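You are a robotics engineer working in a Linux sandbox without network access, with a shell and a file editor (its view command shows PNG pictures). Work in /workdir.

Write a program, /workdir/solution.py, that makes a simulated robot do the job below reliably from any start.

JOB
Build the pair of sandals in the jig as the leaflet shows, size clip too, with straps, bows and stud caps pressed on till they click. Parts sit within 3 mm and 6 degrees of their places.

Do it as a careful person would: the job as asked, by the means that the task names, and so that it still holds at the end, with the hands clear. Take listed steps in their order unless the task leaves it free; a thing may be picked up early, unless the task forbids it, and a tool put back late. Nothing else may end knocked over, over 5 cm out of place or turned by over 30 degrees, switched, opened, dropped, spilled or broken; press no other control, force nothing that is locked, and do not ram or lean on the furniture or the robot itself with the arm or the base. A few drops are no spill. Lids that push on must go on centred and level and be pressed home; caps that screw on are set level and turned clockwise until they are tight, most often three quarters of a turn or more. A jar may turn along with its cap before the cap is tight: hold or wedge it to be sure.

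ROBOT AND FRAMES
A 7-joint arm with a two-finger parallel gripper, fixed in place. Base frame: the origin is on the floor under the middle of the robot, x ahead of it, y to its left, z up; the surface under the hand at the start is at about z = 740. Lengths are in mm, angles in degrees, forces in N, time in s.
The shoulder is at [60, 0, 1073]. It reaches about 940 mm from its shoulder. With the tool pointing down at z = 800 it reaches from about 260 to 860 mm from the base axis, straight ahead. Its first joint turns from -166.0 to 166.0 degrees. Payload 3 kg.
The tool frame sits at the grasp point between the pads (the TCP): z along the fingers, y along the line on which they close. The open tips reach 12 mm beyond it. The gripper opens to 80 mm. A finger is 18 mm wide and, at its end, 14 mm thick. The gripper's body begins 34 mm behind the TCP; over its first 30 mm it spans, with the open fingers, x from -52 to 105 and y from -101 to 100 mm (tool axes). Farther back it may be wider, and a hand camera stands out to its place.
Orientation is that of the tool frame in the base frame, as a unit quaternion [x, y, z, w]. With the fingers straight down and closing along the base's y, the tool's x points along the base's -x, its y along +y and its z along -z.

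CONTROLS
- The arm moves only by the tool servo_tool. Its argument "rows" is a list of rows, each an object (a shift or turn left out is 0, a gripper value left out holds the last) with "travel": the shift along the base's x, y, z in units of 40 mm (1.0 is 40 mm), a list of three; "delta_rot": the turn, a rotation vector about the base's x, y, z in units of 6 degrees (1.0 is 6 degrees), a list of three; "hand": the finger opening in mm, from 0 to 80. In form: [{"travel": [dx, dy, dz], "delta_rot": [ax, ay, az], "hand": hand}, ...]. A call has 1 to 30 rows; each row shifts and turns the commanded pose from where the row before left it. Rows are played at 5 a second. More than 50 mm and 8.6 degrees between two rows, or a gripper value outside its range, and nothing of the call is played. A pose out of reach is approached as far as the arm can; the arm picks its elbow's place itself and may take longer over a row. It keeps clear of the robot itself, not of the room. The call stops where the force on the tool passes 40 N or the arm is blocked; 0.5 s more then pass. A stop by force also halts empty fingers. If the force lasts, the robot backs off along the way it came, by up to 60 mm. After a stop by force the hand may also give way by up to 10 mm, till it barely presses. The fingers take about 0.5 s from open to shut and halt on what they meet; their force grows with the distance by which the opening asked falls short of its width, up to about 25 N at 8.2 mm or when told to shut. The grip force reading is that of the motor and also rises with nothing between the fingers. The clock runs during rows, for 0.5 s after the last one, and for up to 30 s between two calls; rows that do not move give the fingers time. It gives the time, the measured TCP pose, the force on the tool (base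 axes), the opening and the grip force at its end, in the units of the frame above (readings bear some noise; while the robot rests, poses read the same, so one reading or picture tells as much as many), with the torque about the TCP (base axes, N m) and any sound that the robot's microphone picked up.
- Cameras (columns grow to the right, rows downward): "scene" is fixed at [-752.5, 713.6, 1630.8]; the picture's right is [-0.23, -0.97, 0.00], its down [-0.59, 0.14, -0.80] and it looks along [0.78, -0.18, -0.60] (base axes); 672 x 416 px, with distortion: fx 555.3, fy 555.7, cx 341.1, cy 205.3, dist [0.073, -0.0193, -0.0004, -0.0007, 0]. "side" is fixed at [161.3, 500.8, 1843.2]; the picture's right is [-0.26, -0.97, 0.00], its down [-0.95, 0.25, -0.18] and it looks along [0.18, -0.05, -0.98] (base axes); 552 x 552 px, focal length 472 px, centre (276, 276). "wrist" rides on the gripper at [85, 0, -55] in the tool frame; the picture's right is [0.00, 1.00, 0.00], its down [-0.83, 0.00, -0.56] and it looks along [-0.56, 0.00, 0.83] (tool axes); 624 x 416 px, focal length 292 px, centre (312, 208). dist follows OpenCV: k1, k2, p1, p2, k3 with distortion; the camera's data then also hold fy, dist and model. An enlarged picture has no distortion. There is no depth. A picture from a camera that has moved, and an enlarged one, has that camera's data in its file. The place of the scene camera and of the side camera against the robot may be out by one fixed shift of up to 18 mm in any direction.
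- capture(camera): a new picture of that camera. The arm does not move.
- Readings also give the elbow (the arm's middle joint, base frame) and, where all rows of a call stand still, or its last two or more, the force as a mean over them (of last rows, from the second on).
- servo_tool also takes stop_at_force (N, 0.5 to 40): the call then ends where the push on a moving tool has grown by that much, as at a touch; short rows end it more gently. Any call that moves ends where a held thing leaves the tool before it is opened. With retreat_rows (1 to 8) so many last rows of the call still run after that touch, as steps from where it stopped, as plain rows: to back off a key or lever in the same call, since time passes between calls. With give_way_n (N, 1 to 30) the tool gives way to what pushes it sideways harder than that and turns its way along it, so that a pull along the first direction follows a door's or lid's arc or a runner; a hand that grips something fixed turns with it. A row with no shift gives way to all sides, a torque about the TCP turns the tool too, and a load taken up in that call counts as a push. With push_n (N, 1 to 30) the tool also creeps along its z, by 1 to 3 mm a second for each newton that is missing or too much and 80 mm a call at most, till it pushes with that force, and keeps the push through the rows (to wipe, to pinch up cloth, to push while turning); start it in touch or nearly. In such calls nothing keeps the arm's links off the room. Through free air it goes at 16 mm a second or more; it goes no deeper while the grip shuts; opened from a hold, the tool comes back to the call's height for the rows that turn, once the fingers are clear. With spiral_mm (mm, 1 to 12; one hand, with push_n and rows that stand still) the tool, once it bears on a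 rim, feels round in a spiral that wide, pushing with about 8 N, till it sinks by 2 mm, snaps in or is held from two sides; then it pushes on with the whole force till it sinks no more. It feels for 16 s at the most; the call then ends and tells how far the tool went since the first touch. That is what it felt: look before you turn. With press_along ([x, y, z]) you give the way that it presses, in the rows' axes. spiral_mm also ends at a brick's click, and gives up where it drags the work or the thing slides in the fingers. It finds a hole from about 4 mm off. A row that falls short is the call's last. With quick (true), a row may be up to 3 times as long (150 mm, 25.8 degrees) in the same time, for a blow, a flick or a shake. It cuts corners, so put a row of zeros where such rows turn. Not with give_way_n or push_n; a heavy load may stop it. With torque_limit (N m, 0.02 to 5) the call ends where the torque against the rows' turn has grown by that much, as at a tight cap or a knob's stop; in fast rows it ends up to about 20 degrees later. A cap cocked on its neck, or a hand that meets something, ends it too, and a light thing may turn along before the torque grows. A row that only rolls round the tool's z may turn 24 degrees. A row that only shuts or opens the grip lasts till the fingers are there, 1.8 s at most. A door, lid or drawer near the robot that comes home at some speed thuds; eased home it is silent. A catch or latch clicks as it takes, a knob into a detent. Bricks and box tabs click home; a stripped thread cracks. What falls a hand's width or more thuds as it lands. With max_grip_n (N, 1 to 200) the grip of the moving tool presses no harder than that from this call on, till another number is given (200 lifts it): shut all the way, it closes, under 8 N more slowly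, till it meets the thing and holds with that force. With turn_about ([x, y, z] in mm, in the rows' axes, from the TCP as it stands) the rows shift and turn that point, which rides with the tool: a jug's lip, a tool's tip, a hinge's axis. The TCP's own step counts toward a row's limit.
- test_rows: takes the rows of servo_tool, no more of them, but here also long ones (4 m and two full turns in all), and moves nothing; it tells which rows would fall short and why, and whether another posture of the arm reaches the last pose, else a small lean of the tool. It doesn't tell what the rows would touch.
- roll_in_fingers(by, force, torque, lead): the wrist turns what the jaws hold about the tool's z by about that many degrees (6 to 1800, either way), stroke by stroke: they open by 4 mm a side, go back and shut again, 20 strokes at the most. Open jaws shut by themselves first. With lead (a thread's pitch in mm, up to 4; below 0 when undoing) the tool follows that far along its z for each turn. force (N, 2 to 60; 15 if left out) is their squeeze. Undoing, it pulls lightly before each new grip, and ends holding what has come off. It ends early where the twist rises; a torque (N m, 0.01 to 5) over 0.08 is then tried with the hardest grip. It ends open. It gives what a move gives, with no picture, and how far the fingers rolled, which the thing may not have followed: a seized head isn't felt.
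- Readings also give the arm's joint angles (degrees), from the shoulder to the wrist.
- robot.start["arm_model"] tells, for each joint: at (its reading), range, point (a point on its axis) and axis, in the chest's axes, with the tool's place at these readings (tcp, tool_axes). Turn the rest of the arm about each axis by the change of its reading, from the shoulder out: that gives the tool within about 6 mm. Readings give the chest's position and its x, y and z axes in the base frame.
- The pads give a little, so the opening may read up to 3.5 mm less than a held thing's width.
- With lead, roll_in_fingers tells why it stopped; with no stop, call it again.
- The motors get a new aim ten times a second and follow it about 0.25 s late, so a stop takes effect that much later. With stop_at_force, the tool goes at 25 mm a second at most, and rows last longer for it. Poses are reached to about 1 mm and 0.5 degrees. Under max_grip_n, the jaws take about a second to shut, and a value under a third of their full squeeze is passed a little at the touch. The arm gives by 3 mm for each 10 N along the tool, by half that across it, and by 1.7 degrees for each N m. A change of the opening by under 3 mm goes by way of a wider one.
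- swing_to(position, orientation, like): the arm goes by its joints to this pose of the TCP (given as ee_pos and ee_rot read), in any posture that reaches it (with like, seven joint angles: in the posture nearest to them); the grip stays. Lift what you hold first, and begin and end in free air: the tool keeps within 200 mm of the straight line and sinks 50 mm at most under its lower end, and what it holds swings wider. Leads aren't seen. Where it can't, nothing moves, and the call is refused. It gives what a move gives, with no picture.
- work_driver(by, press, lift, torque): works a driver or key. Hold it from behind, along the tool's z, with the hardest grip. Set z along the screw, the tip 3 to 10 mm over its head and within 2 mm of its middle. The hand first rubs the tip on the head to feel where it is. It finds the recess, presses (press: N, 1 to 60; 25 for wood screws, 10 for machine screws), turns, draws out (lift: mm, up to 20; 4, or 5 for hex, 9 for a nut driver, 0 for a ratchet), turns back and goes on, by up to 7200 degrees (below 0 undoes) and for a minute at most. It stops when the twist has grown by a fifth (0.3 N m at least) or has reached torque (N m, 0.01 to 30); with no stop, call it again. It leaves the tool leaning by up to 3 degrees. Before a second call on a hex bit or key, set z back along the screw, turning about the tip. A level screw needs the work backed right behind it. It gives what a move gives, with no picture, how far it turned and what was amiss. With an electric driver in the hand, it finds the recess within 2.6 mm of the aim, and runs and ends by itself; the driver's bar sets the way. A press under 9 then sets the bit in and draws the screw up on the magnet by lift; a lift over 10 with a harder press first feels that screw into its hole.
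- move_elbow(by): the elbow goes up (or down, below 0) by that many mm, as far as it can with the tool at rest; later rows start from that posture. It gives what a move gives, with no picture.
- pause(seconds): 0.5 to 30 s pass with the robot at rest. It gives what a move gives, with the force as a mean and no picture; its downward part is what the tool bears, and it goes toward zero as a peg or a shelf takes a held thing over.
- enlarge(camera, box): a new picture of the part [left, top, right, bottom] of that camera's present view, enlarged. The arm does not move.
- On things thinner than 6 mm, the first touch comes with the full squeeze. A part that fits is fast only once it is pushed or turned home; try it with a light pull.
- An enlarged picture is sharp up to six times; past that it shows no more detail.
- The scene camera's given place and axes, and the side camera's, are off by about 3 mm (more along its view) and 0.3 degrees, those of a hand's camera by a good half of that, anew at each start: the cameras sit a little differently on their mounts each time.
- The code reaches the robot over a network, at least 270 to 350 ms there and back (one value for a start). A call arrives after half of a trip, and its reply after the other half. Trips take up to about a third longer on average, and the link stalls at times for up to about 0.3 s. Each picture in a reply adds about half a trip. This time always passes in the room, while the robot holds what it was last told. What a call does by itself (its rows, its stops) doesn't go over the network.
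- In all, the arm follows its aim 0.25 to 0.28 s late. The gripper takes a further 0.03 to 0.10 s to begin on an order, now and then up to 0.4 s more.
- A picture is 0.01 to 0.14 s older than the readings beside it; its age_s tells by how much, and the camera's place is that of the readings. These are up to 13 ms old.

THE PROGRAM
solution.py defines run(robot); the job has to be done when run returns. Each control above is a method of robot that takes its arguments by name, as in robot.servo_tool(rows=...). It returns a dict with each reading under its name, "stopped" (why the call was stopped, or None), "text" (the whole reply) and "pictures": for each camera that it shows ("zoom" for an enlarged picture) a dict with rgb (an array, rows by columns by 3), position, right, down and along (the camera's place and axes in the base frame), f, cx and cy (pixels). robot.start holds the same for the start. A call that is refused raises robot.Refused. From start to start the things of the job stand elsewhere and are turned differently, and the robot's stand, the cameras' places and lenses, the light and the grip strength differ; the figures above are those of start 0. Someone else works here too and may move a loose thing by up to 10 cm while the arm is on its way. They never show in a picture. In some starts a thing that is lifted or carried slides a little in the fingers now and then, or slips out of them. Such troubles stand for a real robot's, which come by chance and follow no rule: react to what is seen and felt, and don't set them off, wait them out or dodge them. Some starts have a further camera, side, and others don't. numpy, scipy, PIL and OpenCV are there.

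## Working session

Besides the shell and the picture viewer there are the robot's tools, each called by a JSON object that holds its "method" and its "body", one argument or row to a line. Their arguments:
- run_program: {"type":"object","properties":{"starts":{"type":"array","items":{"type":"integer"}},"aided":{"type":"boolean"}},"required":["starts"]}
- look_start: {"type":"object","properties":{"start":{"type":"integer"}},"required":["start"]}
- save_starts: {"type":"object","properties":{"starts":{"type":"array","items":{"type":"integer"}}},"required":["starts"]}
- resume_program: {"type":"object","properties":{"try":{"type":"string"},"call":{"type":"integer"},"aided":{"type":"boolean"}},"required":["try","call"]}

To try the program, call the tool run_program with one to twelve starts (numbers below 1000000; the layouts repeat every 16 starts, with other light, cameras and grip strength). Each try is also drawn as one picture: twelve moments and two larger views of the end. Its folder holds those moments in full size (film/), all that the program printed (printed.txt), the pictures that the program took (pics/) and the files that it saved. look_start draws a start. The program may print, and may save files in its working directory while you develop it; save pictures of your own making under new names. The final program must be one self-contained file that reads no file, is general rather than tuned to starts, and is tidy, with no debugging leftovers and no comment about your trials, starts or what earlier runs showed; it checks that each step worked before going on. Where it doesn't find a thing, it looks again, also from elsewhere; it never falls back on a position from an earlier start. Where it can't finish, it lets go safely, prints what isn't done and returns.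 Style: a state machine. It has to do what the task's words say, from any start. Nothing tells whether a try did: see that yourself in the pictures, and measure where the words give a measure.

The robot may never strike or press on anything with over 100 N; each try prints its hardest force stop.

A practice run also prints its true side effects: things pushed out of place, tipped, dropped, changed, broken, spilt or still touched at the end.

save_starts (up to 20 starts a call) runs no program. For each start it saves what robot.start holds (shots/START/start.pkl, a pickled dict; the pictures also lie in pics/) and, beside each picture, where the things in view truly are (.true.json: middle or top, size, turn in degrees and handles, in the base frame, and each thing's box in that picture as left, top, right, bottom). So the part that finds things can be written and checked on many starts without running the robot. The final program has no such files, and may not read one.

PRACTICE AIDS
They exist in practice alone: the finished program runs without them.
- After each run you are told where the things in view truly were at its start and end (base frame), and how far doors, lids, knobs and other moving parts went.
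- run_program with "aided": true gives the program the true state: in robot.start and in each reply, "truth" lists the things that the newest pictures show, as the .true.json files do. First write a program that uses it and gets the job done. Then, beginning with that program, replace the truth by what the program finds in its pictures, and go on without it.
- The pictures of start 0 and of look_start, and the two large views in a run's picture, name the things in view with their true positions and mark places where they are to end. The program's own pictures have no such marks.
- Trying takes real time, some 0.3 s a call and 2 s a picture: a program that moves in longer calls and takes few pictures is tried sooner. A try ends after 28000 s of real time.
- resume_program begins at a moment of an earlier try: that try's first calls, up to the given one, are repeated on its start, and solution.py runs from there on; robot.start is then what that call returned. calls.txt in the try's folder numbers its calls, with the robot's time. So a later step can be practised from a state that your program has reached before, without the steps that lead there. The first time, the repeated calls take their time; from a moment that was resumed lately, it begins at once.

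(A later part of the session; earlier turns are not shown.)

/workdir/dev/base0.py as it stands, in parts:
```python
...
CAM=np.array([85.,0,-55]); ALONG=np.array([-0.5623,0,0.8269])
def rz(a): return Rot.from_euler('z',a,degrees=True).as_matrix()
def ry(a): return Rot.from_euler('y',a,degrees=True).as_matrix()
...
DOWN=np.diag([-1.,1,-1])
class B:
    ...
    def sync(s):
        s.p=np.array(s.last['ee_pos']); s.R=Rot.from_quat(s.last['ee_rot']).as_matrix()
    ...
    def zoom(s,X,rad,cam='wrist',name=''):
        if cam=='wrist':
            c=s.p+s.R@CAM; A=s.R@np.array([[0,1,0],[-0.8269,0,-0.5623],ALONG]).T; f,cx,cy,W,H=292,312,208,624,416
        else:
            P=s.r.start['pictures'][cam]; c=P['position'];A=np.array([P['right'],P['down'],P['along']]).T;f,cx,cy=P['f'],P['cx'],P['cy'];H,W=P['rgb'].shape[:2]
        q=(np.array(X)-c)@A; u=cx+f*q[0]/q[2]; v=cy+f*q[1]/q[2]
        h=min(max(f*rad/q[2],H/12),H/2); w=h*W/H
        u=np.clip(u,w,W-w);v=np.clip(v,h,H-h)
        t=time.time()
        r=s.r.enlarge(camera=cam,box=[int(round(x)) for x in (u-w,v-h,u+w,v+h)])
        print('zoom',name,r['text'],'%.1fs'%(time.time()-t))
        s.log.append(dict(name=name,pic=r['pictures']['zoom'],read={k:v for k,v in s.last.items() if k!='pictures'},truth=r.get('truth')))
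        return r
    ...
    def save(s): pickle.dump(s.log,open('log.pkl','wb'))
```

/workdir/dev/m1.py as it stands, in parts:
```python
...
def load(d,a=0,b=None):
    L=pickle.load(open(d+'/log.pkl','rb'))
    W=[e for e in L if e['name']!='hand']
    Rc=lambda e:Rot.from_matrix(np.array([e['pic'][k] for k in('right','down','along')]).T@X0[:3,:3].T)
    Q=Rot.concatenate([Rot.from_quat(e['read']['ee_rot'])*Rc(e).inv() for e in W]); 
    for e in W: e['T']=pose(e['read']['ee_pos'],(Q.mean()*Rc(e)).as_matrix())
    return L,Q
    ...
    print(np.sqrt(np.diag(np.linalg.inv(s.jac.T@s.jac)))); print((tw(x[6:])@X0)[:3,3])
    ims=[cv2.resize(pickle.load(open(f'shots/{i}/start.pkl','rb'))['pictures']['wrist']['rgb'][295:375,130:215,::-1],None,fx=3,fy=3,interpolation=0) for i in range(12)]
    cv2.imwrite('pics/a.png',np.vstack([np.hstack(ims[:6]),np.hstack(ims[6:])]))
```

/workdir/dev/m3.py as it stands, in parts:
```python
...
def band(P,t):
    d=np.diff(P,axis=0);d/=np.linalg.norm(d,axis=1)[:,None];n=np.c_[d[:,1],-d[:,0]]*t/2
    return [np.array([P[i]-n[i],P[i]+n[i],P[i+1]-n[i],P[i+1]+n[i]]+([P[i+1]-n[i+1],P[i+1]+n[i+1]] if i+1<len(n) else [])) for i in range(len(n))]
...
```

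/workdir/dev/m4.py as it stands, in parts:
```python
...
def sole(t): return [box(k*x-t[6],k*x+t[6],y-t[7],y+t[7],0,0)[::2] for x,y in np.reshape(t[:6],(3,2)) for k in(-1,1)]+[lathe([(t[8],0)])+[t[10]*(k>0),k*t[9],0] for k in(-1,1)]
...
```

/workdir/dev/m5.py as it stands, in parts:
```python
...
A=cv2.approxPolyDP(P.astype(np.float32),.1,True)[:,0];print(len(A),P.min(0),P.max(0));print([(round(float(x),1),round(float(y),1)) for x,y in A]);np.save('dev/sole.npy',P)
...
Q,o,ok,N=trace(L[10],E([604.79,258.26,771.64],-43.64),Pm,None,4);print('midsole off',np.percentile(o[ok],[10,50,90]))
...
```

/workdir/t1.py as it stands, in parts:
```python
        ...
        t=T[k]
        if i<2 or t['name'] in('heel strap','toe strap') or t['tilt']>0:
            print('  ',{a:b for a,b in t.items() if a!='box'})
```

View /workdir/pics/a.png

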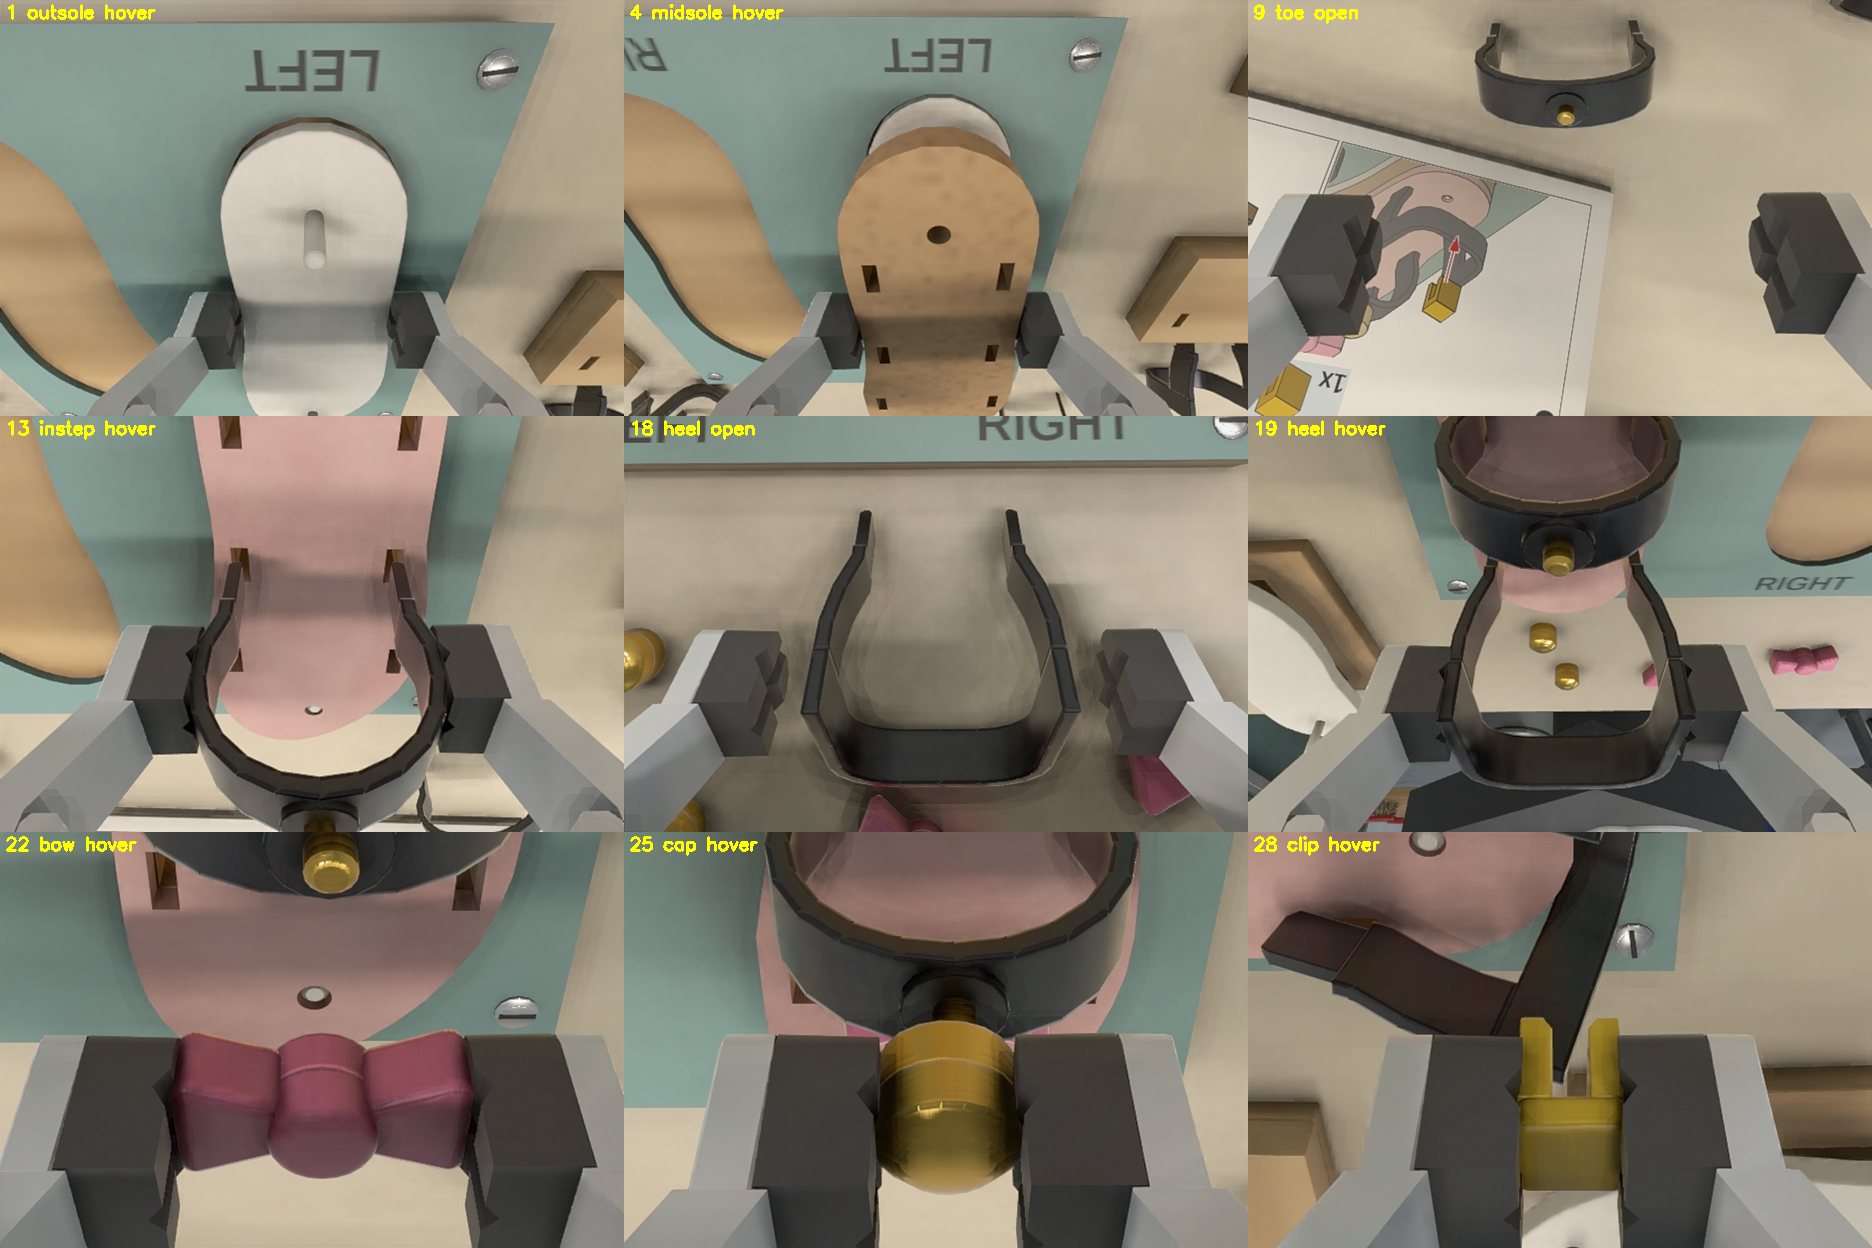

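```bash
cd /workdir
cat > dev/c1.py <<'E'
import pickle,json,numpy as np,cv2
np.set_printoptions(suppress=True,precision=2,linewidth=170)
from collections import defaultdict
D=defaultdict(list)
for i in range(16):
    s=pickle.load(open(f'shots/{i}/start.pkl','rb'))
    for c in('side','wrist'):
        P=s['pictures'][c];im=P['rgb'].astype(float);H,W=im.shape[:2];A=np.array([P['right'],P['down'],P['along']])
        def col(X):
            q=(np.array(X,float)-P['position'])@A.T;uv=np.round(q[:,:2]/q[:,2:]*P['f']+[P['cx']-.5,P['cy']-.5]).astype(int);ok=(uv>=0).all(1)&(uv[:,0]<W)&(uv[:,1]<(300 if c=='wrist' else H))&(q[:,2]>0)
            return np.median(im[uv[ok,1],uv[ok,0]],0) if ok.mean()>.3 else None
        T=json.load(open(f'shots/{i}/pics/000_side.true.json'))['things'];rng=np.random.default_rng(0)
        sm=np.array([t['centre'] for t in T if t['name'] in('pink bow','size clip','gold stud cap','toe strap')]);X=np.repeat(sm,60,0);X[:,2]=740;X[:,:2]+=rng.uniform(-45,45,(len(X),2))
        tb=col(X)
        if tb is None: continue
        D['raw table'].append(np.r_[np.log(tb[0]/tb[1]),np.log(tb[2]/tb[1]),tb[1]])
        f=lambda v:np.r_[np.log((v[0]/tb[0]+.05)/(v[1]/tb[1]+.05)),np.log((v[2]/tb[2]+.05)/(v[1]/tb[1]+.05)),v[1]/tb[1]]
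        n=im/tb;te=np.log((n[...,0]+.05)/(n[...,1]+.05))
        for t in T:
            X=np.tile(t['centre'],(30,1));X[:,2]=t['foot_top_z'][1]-2;r=12 if t['size'][1]>100 else 2
            if 'strap' in t['name'] or (c=='side' and r==2): continue
            if 'outsole' in t['name']:X[:,2]=767
            X[:,:2]+=rng.uniform(-r,r,(30,2));v=col(X)
            if v is not None:D[t['name']].append(f(v))
for k,v in D.items(): print(k,len(v),*np.percentile(v,[0,10,50,90,100],axis=0).T)
E
python3 dev/c1.py
cat dev/base0.py > solution.py; cat >> solution.py <<'E'
def run(robot):
    import contextlib
    with contextlib.redirect_stdout(open('out.txt','w')) as f:
        go(robot); f.flush()
def go(robot):
    b=B(robot); T=robot.start['truth']
    def cam(c,yaw,pitch,**kw):
        R=rz(yaw)@DOWN@ry(pitch); b.sync(); b.go(np.array(c)-R@CAM,R,hold=1,**kw); b.sync()
    def full(name):
        r=robot.capture(camera='wrist'); b.log.append(dict(name=name,pic=r['pictures']['wrist'],read={k:v for k,v in b.last.items() if k!='pictures'},truth=T))
    az=np.degrees(np.arctan2(b.p[1],b.p[0]-60))
    b.go([b.p[0],b.p[1],1120])
    cam([60,0,1250]+rz(az)@[470,0,0],az,24); full('scan')
    ins=np.array([t['centre'] for t in T if t['name']=='instep strap']); mid=np.array([t['centre'] for t in T if t['name']=='cork midsole'])
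    J=(ins.mean(0)*.72+mid.mean(0)*.28); J[2]=740; Q=rz(-45)
    for x,y in[(290,-190),(290,0),(0,0),(0,-190),(-290,-190),(-290,0)]:
        cam(J+Q@[x,y-30,330],45,24 if y<-100 else 10); full('survey')
    cam(J+Q@[40,0,260],45,-10); b.zoom(J+Q@[40,240,50],150,name='leaflet')
    for rows in ([dict(travel=[0,0,1])],[dict(travel=[10,10,0])],[dict(delta_rot=[0,0,-20]),dict(delta_rot=[0,0,-20])],[dict(delta_rot=[0,0,30])]):
        print(robot.test_rows(rows=rows)['text'])
    print({k:v for k,v in robot.test_rows(rows=[dict(delta_rot=[0,0,-20]),dict(delta_rot=[0,0,-20])]).items() if k not in('truth','text')})
    b.save()
E
```

```text
raw table 31 [0.03 0.05 0.09 0.14 0.19] [-0.29 -0.23 -0.18 -0.14 -0.09] [101. 133. 155. 181. 200.]
rubber outsole 49 [-0.11 -0.07 -0.05 -0.04 -0.03] [0.06 0.07 0.09 0.11 0.17] [0.92 1.2  1.29 1.38 1.47]
cork midsole 48 [0.14 0.15 0.17 0.18 0.18] [-0.27 -0.25 -0.23 -0.21 -0.2 ] [0.72 0.81 0.86 0.93 1.  ]
pink footbed 44 [-0.08  0.14  0.17  0.19  0.2 ] [0.05 0.07 0.1  0.11 0.12] [0.8  0.93 0.99 1.09 1.24]
size clip 12 [0.04 0.07 0.1  0.12 0.2 ] [-1.47 -1.16 -0.97 -0.62 -0.31] [0.52 1.04 1.12 1.16 1.23]
pink bow 21 [0.36 0.44 0.5  0.6  0.7 ] [0.27 0.32 0.33 0.39 0.41] [0.34 0.59 0.68 0.77 0.88]
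gold stud cap 7 [0.04 0.05 0.05 0.17 0.2 ] [-0.85 -0.82 -0.44 -0.2  -0.16] [0.61 0.73 0.95 1.22 1.28]
```

{"method": "run_program", "body": {
  "starts": [0,1,6,9,10,13,14,15],
  "aided": true
}}

```text
start 0: the program ran to its end; ended at 31 s after 22 calls; force stops 0; side effects: none; picture: runs/009_start0/film.png
truly, at the start (base frame, mm): rubber outsole middle [377.0, 278.0, 772.0], turned -51.0 degrees; cork midsole middle [43.0, 601.0, 766.0], turned -44.0 degrees; pink footbed middle [490.0, 138.0, 762.0], turned -51.0 degrees; rubber outsole middle [107.0, 539.0, 772.0], turned -44.0 degrees; cork midsole middle [434.0, 208.0, 766.0], turned -51.0 degrees; pink footbed middle [-23.0, 664.0, 762.0], turned -44.0 degrees; size clip middle [171.0, 356.0, 747.0], turned 12.0 degrees; heel strap middle [341.0, 639.0, 748.0], turned 24.0 degrees; instep strap middle [165.0, 698.0, 774.0], turned -45.0 degrees; toe strap middle [281.0, 817.0, 762.0], turned -109.0 degrees; pink bow middle [-26.0, 514.0, 745.0], turned -176.0 degrees; gold stud cap middle [-103.0, 587.0, 746.0], turned -131.0 degrees; heel strap middle [703.0, 394.0, 748.0], turned -115.0 degrees; instep strap middle [525.0, 337.0, 774.0], turned -45.0 degrees; toe strap middle [533.0, 435.0, 762.0], turned -71.0 degrees; pink bow middle [460.0, 513.0, 745.0], turned -60.0 degrees
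truly, at the end (base frame, mm): rubber outsole middle [377.0, 278.0, 772.0], turned -51.0 degrees; cork midsole middle [43.0, 601.0, 766.0], turned -44.0 degrees; pink footbed middle [490.0, 138.0, 762.0], turned -51.0 degrees; rubber outsole middle [107.0, 539.0, 772.0], turned -44.0 degrees; cork midsole middle [434.0, 208.0, 766.0], turned -51.0 degrees; pink footbed middle [-23.0, 664.0, 762.0], turned -44.0 degrees; size clip middle [171.0, 356.0, 747.0], turned 12.0 degrees; heel strap middle [341.0, 639.0, 748.0], turned 24.0 degrees; instep strap middle [165.0, 698.0, 774.0], turned -45.0 degrees; toe strap middle [281.0, 817.0, 762.0], turned -109.0 degrees; pink bow middle [-26.0, 514.0, 745.0], turned -176.0 degrees; gold stud cap middle [-103.0, 587.0, 746.0], turned -131.0 degrees; heel strap middle [703.0, 394.0, 748.0], turned -115.0 degrees; instep strap middle [525.0, 337.0, 774.0], turned -45.0 degrees; toe strap middle [533.0, 435.0, 762.0], turned -71.0 degrees; pink bow middle [460.0, 513.0, 745.0], turned -60.0 degrees

start 1: the program ran to its end; ended at 29 s after 22 calls; force stops 0; side effects: none; picture: runs/009_start1/film.png
truly, at the start (base frame, mm): rubber outsole middle [630.0, 85.0, 772.0], turned -41.0 degrees; cork midsole middle [339.0, 379.0, 766.0], turned -39.0 degrees; pink footbed middle [766.0, -33.0, 762.0], turned -41.0 degrees; rubber outsole middle [409.0, 323.0, 772.0], turned -39.0 degrees; cork midsole middle [698.0, 27.0, 766.0], turned -41.0 degrees; pink footbed middle [269.0, 435.0, 762.0], turned -39.0 degrees; size clip middle [658.0, 365.0, 747.0], turned -45.0 degrees; heel strap middle [527.0, 507.0, 748.0], turned -78.0 degrees; instep strap middle [448.0, 486.0, 774.0], turned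 -45.0 degrees; toe strap middle [611.0, 460.0, 762.0], turned 146.0 degrees; pink bow middle [455.0, 168.0, 745.0], turned -120.0 degrees; gold stud cap middle [262.0, 305.0, 746.0], turned -100.0 degrees; heel strap middle [728.0, 258.0, 750.0], turned -172.0 degrees; instep strap middle [808.0, 125.0, 774.0], turned -45.0 degrees; toe strap middle [893.0, 190.0, 762.0], turned 23.0 degrees; pink bow middle [663.0, -90.0, 745.0], turned 107.0 degrees
truly, at the end (base frame, mm): rubber outsole middle [630.0, 85.0, 772.0], turned -41.0 degrees; cork midsole middle [339.0, 379.0, 766.0], turned -39.0 degrees; pink footbed middle [766.0, -33.0, 762.0], turned -41.0 degrees; rubber outsole middle [409.0, 323.0, 772.0], turned -39.0 degrees; cork midsole middle [698.0, 27.0, 766.0], turned -41.0 degrees; pink footbed middle [269.0, 435.0, 762.0], turned -39.0 degrees; size clip middle [658.0, 365.0, 747.0], turned -45.0 degrees; heel strap middle [527.0, 507.0, 748.0], turned -78.0 degrees; instep strap middle [448.0, 486.0, 774.0], turned -45.0 degrees; toe strap middle [611.0, 460.0, 762.0], turned 146.0 degrees; pink bow middle [455.0, 168.0, 745.0], turned -120.0 degrees; gold stud cap middle [262.0, 305.0, 746.0], turned -100.0 degrees; heel strap middle [728.0, 258.0, 750.0], turned -172.0 degrees; instep strap middle [808.0, 125.0, 774.0], turned -45.0 degrees; toe strap middle [893.0, 190.0, 762.0], turned 23.0 degrees; pink bow middle [663.0, -90.0, 745.0], turned 107.0 degrees

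start 6: the program ran to its end; ended at 27 s after 22 calls; force stops 0; side effects: none; picture: runs/009_start6/film.png
truly, at the start (base frame, mm): rubber outsole middle [603.0, 256.0, 772.0], turned -44.0 degrees; cork midsole middle [312.0, 543.0, 766.0], turned -46.0 degrees; pink footbed middle [732.0, 131.0, 762.0], turned -44.0 degrees; rubber outsole middle [374.0, 478.0, 772.0], turned -46.0 degrees; cork midsole middle [667.0, 194.0, 766.0], turned -44.0 degrees; pink footbed middle [249.0, 608.0, 762.0], turned -46.0 degrees; size clip middle [592.0, 99.0, 747.0], turned 107.0 degrees; heel strap middle [572.0, 608.0, 748.0], turned 40.0 degrees; instep strap middle [419.0, 651.0, 774.0], turned -41.0 degrees; toe strap middle [623.0, 560.0, 762.0], turned 127.0 degrees; pink bow middle [482.0, 299.0, 745.0], turned -56.0 degrees; gold stud cap middle [210.0, 498.0, 746.0], turned 88.0 degrees; heel strap middle [648.0, 465.0, 755.0], turned -65.0 degrees; instep strap middle [767.0, 314.0, 774.0], turned -46.0 degrees; toe strap middle [897.0, 300.0, 762.0], turned -10.0 degrees; pink bow middle [845.0, 365.0, 745.0], turned 94.0 degrees
truly, at the end (base frame, mm): rubber outsole middle [603.0, 256.0, 772.0], turned -44.0 degrees; cork midsole middle [312.0, 543.0, 766.0], turned -46.0 degrees; pink footbed middle [732.0, 131.0, 762.0], turned -44.0 degrees; rubber outsole middle [374.0, 478.0, 772.0], turned -46.0 degrees; cork midsole middle [667.0, 194.0, 766.0], turned -44.0 degrees; pink footbed middle [249.0, 608.0, 762.0], turned -46.0 degrees; size clip middle [592.0, 99.0, 747.0], turned 107.0 degrees; heel strap middle [572.0, 608.0, 748.0], turned 40.0 degrees; instep strap middle [419.0, 651.0, 774.0], turned -41.0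 degrees; toe strap middle [623.0, 560.0, 762.0], turned 127.0 degrees; pink bow middle [482.0, 299.0, 745.0], turned -56.0 degrees; gold stud cap middle [210.0, 498.0, 746.0], turned 88.0 degrees; heel strap middle [648.0, 465.0, 755.0], turned -65.0 degrees; instep strap middle [767.0, 314.0, 774.0], turned -46.0 degrees; toe strap middle [897.0, 300.0, 762.0], turned -10.0 degrees; pink bow middle [845.0, 365.0, 745.0], turned 94.0 degrees

start 9: the program ran to its end; ended at 27 s after 22 calls; force stops 0; side effects: none; picture: runs/009_start9/film.png
truly, at the start (base frame, mm): rubber outsole middle [418.0, 297.0, 772.0], turned -44.0 degrees; cork midsole middle [123.0, 594.0, 766.0], turned -38.0 degrees; pink footbed middle [549.0, 173.0, 762.0], turned -44.0 degrees; rubber outsole middle [194.0, 539.0, 772.0], turned -38.0 degrees; cork midsole middle [483.0, 235.0, 766.0], turned -44.0 degrees; pink footbed middle [52.0, 650.0, 762.0], turned -38.0 degrees; size clip middle [529.0, 509.0, 747.0], turned -172.0 degrees; heel strap middle [117.0, 812.0, 748.0], turned -14.0 degrees; instep strap middle [235.0, 698.0, 774.0], turned -45.0 degrees; toe strap middle [303.0, 770.0, 762.0], turned 169.0 degrees; pink bow middle [240.0, 370.0, 745.0], turned 17.0 degrees; gold stud cap middle [524.0, 562.0, 746.0], turned 51.0 degrees; heel strap middle [690.0, 443.0, 748.0], turned -132.0 degrees; instep strap middle [604.0, 321.0, 774.0], turned -43.0 degrees; toe strap middle [397.0, 150.0, 762.0], turned -91.0 degrees; pink bow middle [300.0, 234.0, 745.0], turned -152.0 degrees
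truly, at the end (base frame, mm): rubber outsole middle [418.0, 297.0, 772.0], turned -44.0 degrees; cork midsole middle [123.0, 594.0, 766.0], turned -38.0 degrees; pink footbed middle [549.0, 173.0, 762.0], turned -44.0 degrees; rubber outsole middle [194.0, 539.0, 772.0], turned -38.0 degrees; cork midsole middle [483.0, 235.0, 766.0], turned -44.0 degrees; pink footbed middle [52.0, 650.0, 762.0], turned -38.0 degrees; size clip middle [529.0, 509.0, 747.0], turned -172.0 degrees; heel strap middle [117.0, 812.0, 748.0], turned -14.0 degrees; instep strap middle [235.0, 698.0, 774.0], turned -45.0 degrees; toe strap middle [303.0, 770.0, 762.0], turned 169.0 degrees; pink bow middle [240.0, 370.0, 745.0], turned 17.0 degrees; gold stud cap middle [524.0, 562.0, 746.0], turned 51.0 degrees; heel strap middle [690.0, 443.0, 748.0], turned -132.0 degrees; instep strap middle [604.0, 321.0, 774.0], turned -43.0 degrees; toe strap middle [397.0, 150.0, 762.0], turned -91.0 degrees; pink bow middle [300.0, 234.0, 745.0], turned -152.0 degrees

start 10: the program ran to its end; ended at 30 s after 22 calls; force stops 0; side effects: none; picture: runs/009_start10/film.png
truly, at the start (base frame, mm): rubber outsole middle [416.0, 359.0, 772.0], turned -40.0 degrees; cork midsole middle [102.0, 667.0, 766.0], turned -57.0 degrees; pink footbed middle [553.0, 243.0, 762.0], turned -40.0 degrees; rubber outsole middle [151.0, 591.0, 772.0], turned -57.0 degrees; cork midsole middle [484.0, 301.0, 766.0], turned -40.0 degrees; pink footbed middle [53.0, 742.0, 762.0], turned -57.0 degrees; size clip middle [266.0, 448.0, 747.0], turned -125.0 degrees; heel strap middle [269.0, 794.0, 756.0], turned -30.0 degrees; instep strap middle [235.0, 769.0, 774.0], turned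 -45.0 degrees; toe strap middle [353.0, 744.0, 762.0], turned 165.0 degrees; pink bow middle [294.0, 409.0, 745.0], turned 51.0 degrees; gold stud cap middle [214.0, 447.0, 746.0], turned 12.0 degrees; heel strap middle [677.0, 497.0, 748.0], turned 16.0 degrees; instep strap middle [619.0, 402.0, 774.0], turned -45.0 degrees; toe strap middle [737.0, 475.0, 762.0], turned -146.0 degrees; pink bow middle [530.0, 579.0, 745.0], turned 44.0 degrees
truly, at the end (base frame, mm): rubber outsole middle [416.0, 359.0, 772.0], turned -40.0 degrees; cork midsole middle [102.0, 667.0, 766.0], turned -57.0 degrees; pink footbed middle [553.0, 243.0, 762.0], turned -40.0 degrees; rubber outsole middle [151.0, 591.0, 772.0], turned -57.0 degrees; cork midsole middle [484.0, 301.0, 766.0], turned -40.0 degrees; pink footbed middle [53.0, 742.0, 762.0], turned -57.0 degrees; size clip middle [266.0, 448.0, 747.0], turned -125.0 degrees; heel strap middle [269.0, 794.0, 756.0], turned -30.0 degrees; instep strap middle [235.0, 769.0, 774.0], turned -45.0 degrees; toe strap middle [353.0, 744.0, 762.0], turned 165.0 degrees; pink bow middle [294.0, 409.0, 745.0], turned 51.0 degrees; gold stud cap middle [214.0, 447.0, 746.0], turned 12.0 degrees; heel strap middle [677.0, 497.0, 748.0], turned 16.0 degrees; instep strap middle [619.0, 402.0, 774.0], turned -45.0 degrees; toe strap middle [737.0, 475.0, 762.0], turned -146.0 degrees; pink bow middle [530.0, 579.0, 745.0], turned 44.0 degrees

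start 13: the program ran to its end; ended at 31 s after 22 calls; force stops 0; side effects: none; picture: runs/009_start13/film.png
truly, at the start (base frame, mm): rubber outsole middle [512.0, 214.0, 772.0], turned -49.0 degrees; cork midsole middle [202.0, 517.0, 766.0], turned -43.0 degrees; pink footbed middle [630.0, 78.0, 762.0], turned -49.0 degrees; rubber outsole middle [267.0, 455.0, 772.0], turned -43.0 degrees; cork midsole middle [571.0, 146.0, 766.0], turned -49.0 degrees; pink footbed middle [136.0, 578.0, 762.0], turned -43.0 degrees; size clip middle [560.0, 519.0, 747.0], turned 4.0 degrees; heel strap middle [303.0, 737.0, 748.0], turned -44.0 degrees; instep strap middle [311.0, 626.0, 774.0], turned -40.0 degrees; toe strap middle [404.0, 714.0, 762.0], turned 11.0 degrees; pink bow middle [368.0, 214.0, 745.0], turned 41.0 degrees; gold stud cap middle [515.0, 507.0, 746.0], turned -29.0 degrees; heel strap middle [313.0, 372.0, 755.0], turned 169.0 degrees; instep strap middle [684.0, 302.0, 774.0], turned -35.0 degrees; toe strap middle [406.0, 157.0, 762.0], turned 143.0 degrees; pink bow middle [140.0, 384.0, 745.0], turned -125.0 degrees
truly, at the end (base frame, mm): rubber outsole middle [512.0, 214.0, 772.0], turned -49.0 degrees; cork midsole middle [202.0, 517.0, 766.0], turned -43.0 degrees; pink footbed middle [630.0, 78.0, 762.0], turned -49.0 degrees; rubber outsole middle [267.0, 455.0, 772.0], turned -43.0 degrees; cork midsole middle [571.0, 146.0, 766.0], turned -49.0 degrees; pink footbed middle [136.0, 578.0, 762.0], turned -43.0 degrees; size clip middle [560.0, 519.0, 747.0], turned 4.0 degrees; heel strap middle [303.0, 737.0, 748.0], turned -44.0 degrees; instep strap middle [311.0, 626.0, 774.0], turned -40.0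 degrees; toe strap middle [404.0, 714.0, 762.0], turned 11.0 degrees; pink bow middle [368.0, 214.0, 745.0], turned 41.0 degrees; gold stud cap middle [515.0, 507.0, 746.0], turned -29.0 degrees; heel strap middle [313.0, 372.0, 755.0], turned 169.0 degrees; instep strap middle [684.0, 302.0, 774.0], turned -35.0 degrees; toe strap middle [406.0, 157.0, 762.0], turned 143.0 degrees; pink bow middle [140.0, 384.0, 745.0], turned -125.0 degrees

start 14: the program ran to its end; ended at 28 s after 22 calls; force stops 0; side effects: none; picture: runs/009_start14/film.png
truly, at the start (base frame, mm): rubber outsole middle [265.0, 323.0, 772.0], turned -45.0 degrees; cork midsole middle [-29.0, 683.0, 766.0], turned -44.0 degrees; pink footbed middle [392.0, 196.0, 762.0], turned -45.0 degrees; rubber outsole middle [36.0, 621.0, 772.0], turned -44.0 degrees; cork midsole middle [328.0, 260.0, 766.0], turned -45.0 degrees; pink footbed middle [-95.0, 745.0, 762.0], turned -44.0 degrees; size clip middle [354.0, 571.0, 747.0], turned -54.0 degrees; heel strap middle [251.0, 642.0, 755.0], turned -40.0 degrees; instep strap middle [130.0, 810.0, 774.0], turned -27.0 degrees; toe strap middle [64.0, 479.0, 762.0], turned -26.0 degrees; pink bow middle [-26.0, 538.0, 745.0], turned 55.0 degrees; gold stud cap middle [361.0, 661.0, 746.0], turned 111.0 degrees; heel strap middle [585.0, 444.0, 748.0], turned -14.0 degrees; instep strap middle [433.0, 411.0, 774.0], turned -46.0 degrees; toe strap middle [516.0, 275.0, 762.0], turned -123.0 degrees; pink bow middle [391.0, 521.0, 745.0], turned -36.0 degrees
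truly, at the end (base frame, mm): rubber outsole middle [265.0, 323.0, 772.0], turned -45.0 degrees; cork midsole middle [-29.0, 683.0, 766.0], turned -44.0 degrees; pink footbed middle [392.0, 196.0, 762.0], turned -45.0 degrees; rubber outsole middle [36.0, 621.0, 772.0], turned -44.0 degrees; cork midsole middle [328.0, 260.0, 766.0], turned -45.0 degrees; pink footbed middle [-95.0, 745.0, 762.0], turned -44.0 degrees; size clip middle [354.0, 571.0, 747.0], turned -54.0 degrees; heel strap middle [251.0, 642.0, 755.0], turned -40.0 degrees; instep strap middle [130.0, 810.0, 774.0], turned -27.0 degrees; toe strap middle [64.0, 479.0, 762.0], turned -26.0 degrees; pink bow middle [-26.0, 538.0, 745.0], turned 55.0 degrees; gold stud cap middle [361.0, 661.0, 746.0], turned 111.0 degrees; heel strap middle [585.0, 444.0, 748.0], turned -14.0 degrees; instep strap middle [433.0, 411.0, 774.0], turned -46.0 degrees; toe strap middle [516.0, 275.0, 762.0], turned -123.0 degrees; pink bow middle [391.0, 521.0, 745.0], turned -36.0 degrees

start 15: the program ran to its end; ended at 29 s after 22 calls; force stops 0; side effects: none; picture: runs/009_start15/film.png
truly, at the start (base frame, mm): rubber outsole middle [524.0, 241.0, 772.0], turned -41.0 degrees; cork midsole middle [219.0, 544.0, 766.0], turned -36.0 degrees; pink footbed middle [660.0, 123.0, 762.0], turned -41.0 degrees; rubber outsole middle [291.0, 491.0, 772.0], turned -36.0 degrees; cork midsole middle [592.0, 182.0, 766.0], turned -41.0 degrees; pink footbed middle [146.0, 597.0, 762.0], turned -36.0 degrees; size clip middle [354.0, 270.0, 747.0], turned -143.0 degrees; heel strap middle [384.0, 721.0, 748.0], turned 78.0 degrees; instep strap middle [345.0, 648.0, 774.0], turned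 -44.0 degrees; toe strap middle [304.0, 788.0, 762.0], turned -127.0 degrees; pink bow middle [335.0, 333.0, 745.0], turned -127.0 degrees; gold stud cap middle [130.0, 462.0, 746.0], turned 32.0 degrees; heel strap middle [600.0, 358.0, 756.0], turned 139.0 degrees; instep strap middle [721.0, 331.0, 774.0], turned -27.0 degrees; toe strap middle [605.0, 500.0, 762.0], turned 161.0 degrees; pink bow middle [387.0, 242.0, 745.0], turned -140.0 degrees
truly, at the end (base frame, mm): rubber outsole middle [524.0, 241.0, 772.0], turned -41.0 degrees; cork midsole middle [219.0, 544.0, 766.0], turned -36.0 degrees; pink footbed middle [660.0, 123.0, 762.0], turned -41.0 degrees; rubber outsole middle [291.0, 491.0, 772.0], turned -36.0 degrees; cork midsole middle [592.0, 182.0, 766.0], turned -41.0 degrees; pink footbed middle [146.0, 597.0, 762.0], turned -36.0 degrees; size clip middle [354.0, 270.0, 747.0], turned -143.0 degrees; heel strap middle [384.0, 721.0, 748.0], turned 78.0 degrees; instep strap middle [345.0, 648.0, 774.0], turned -44.0 degrees; toe strap middle [304.0, 788.0, 762.0], turned -127.0 degrees; pink bow middle [335.0, 333.0, 745.0], turned -127.0 degrees; gold stud cap middle [130.0, 462.0, 746.0], turned 32.0 degrees; heel strap middle [600.0, 358.0, 756.0], turned 139.0 degrees; instep strap middle [721.0, 331.0, 774.0], turned -27.0 degrees; toe strap middle [605.0, 500.0, 762.0], turned 161.0 degrees; pink bow middle [387.0, 242.0, 745.0], turned -140.0 degrees
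```

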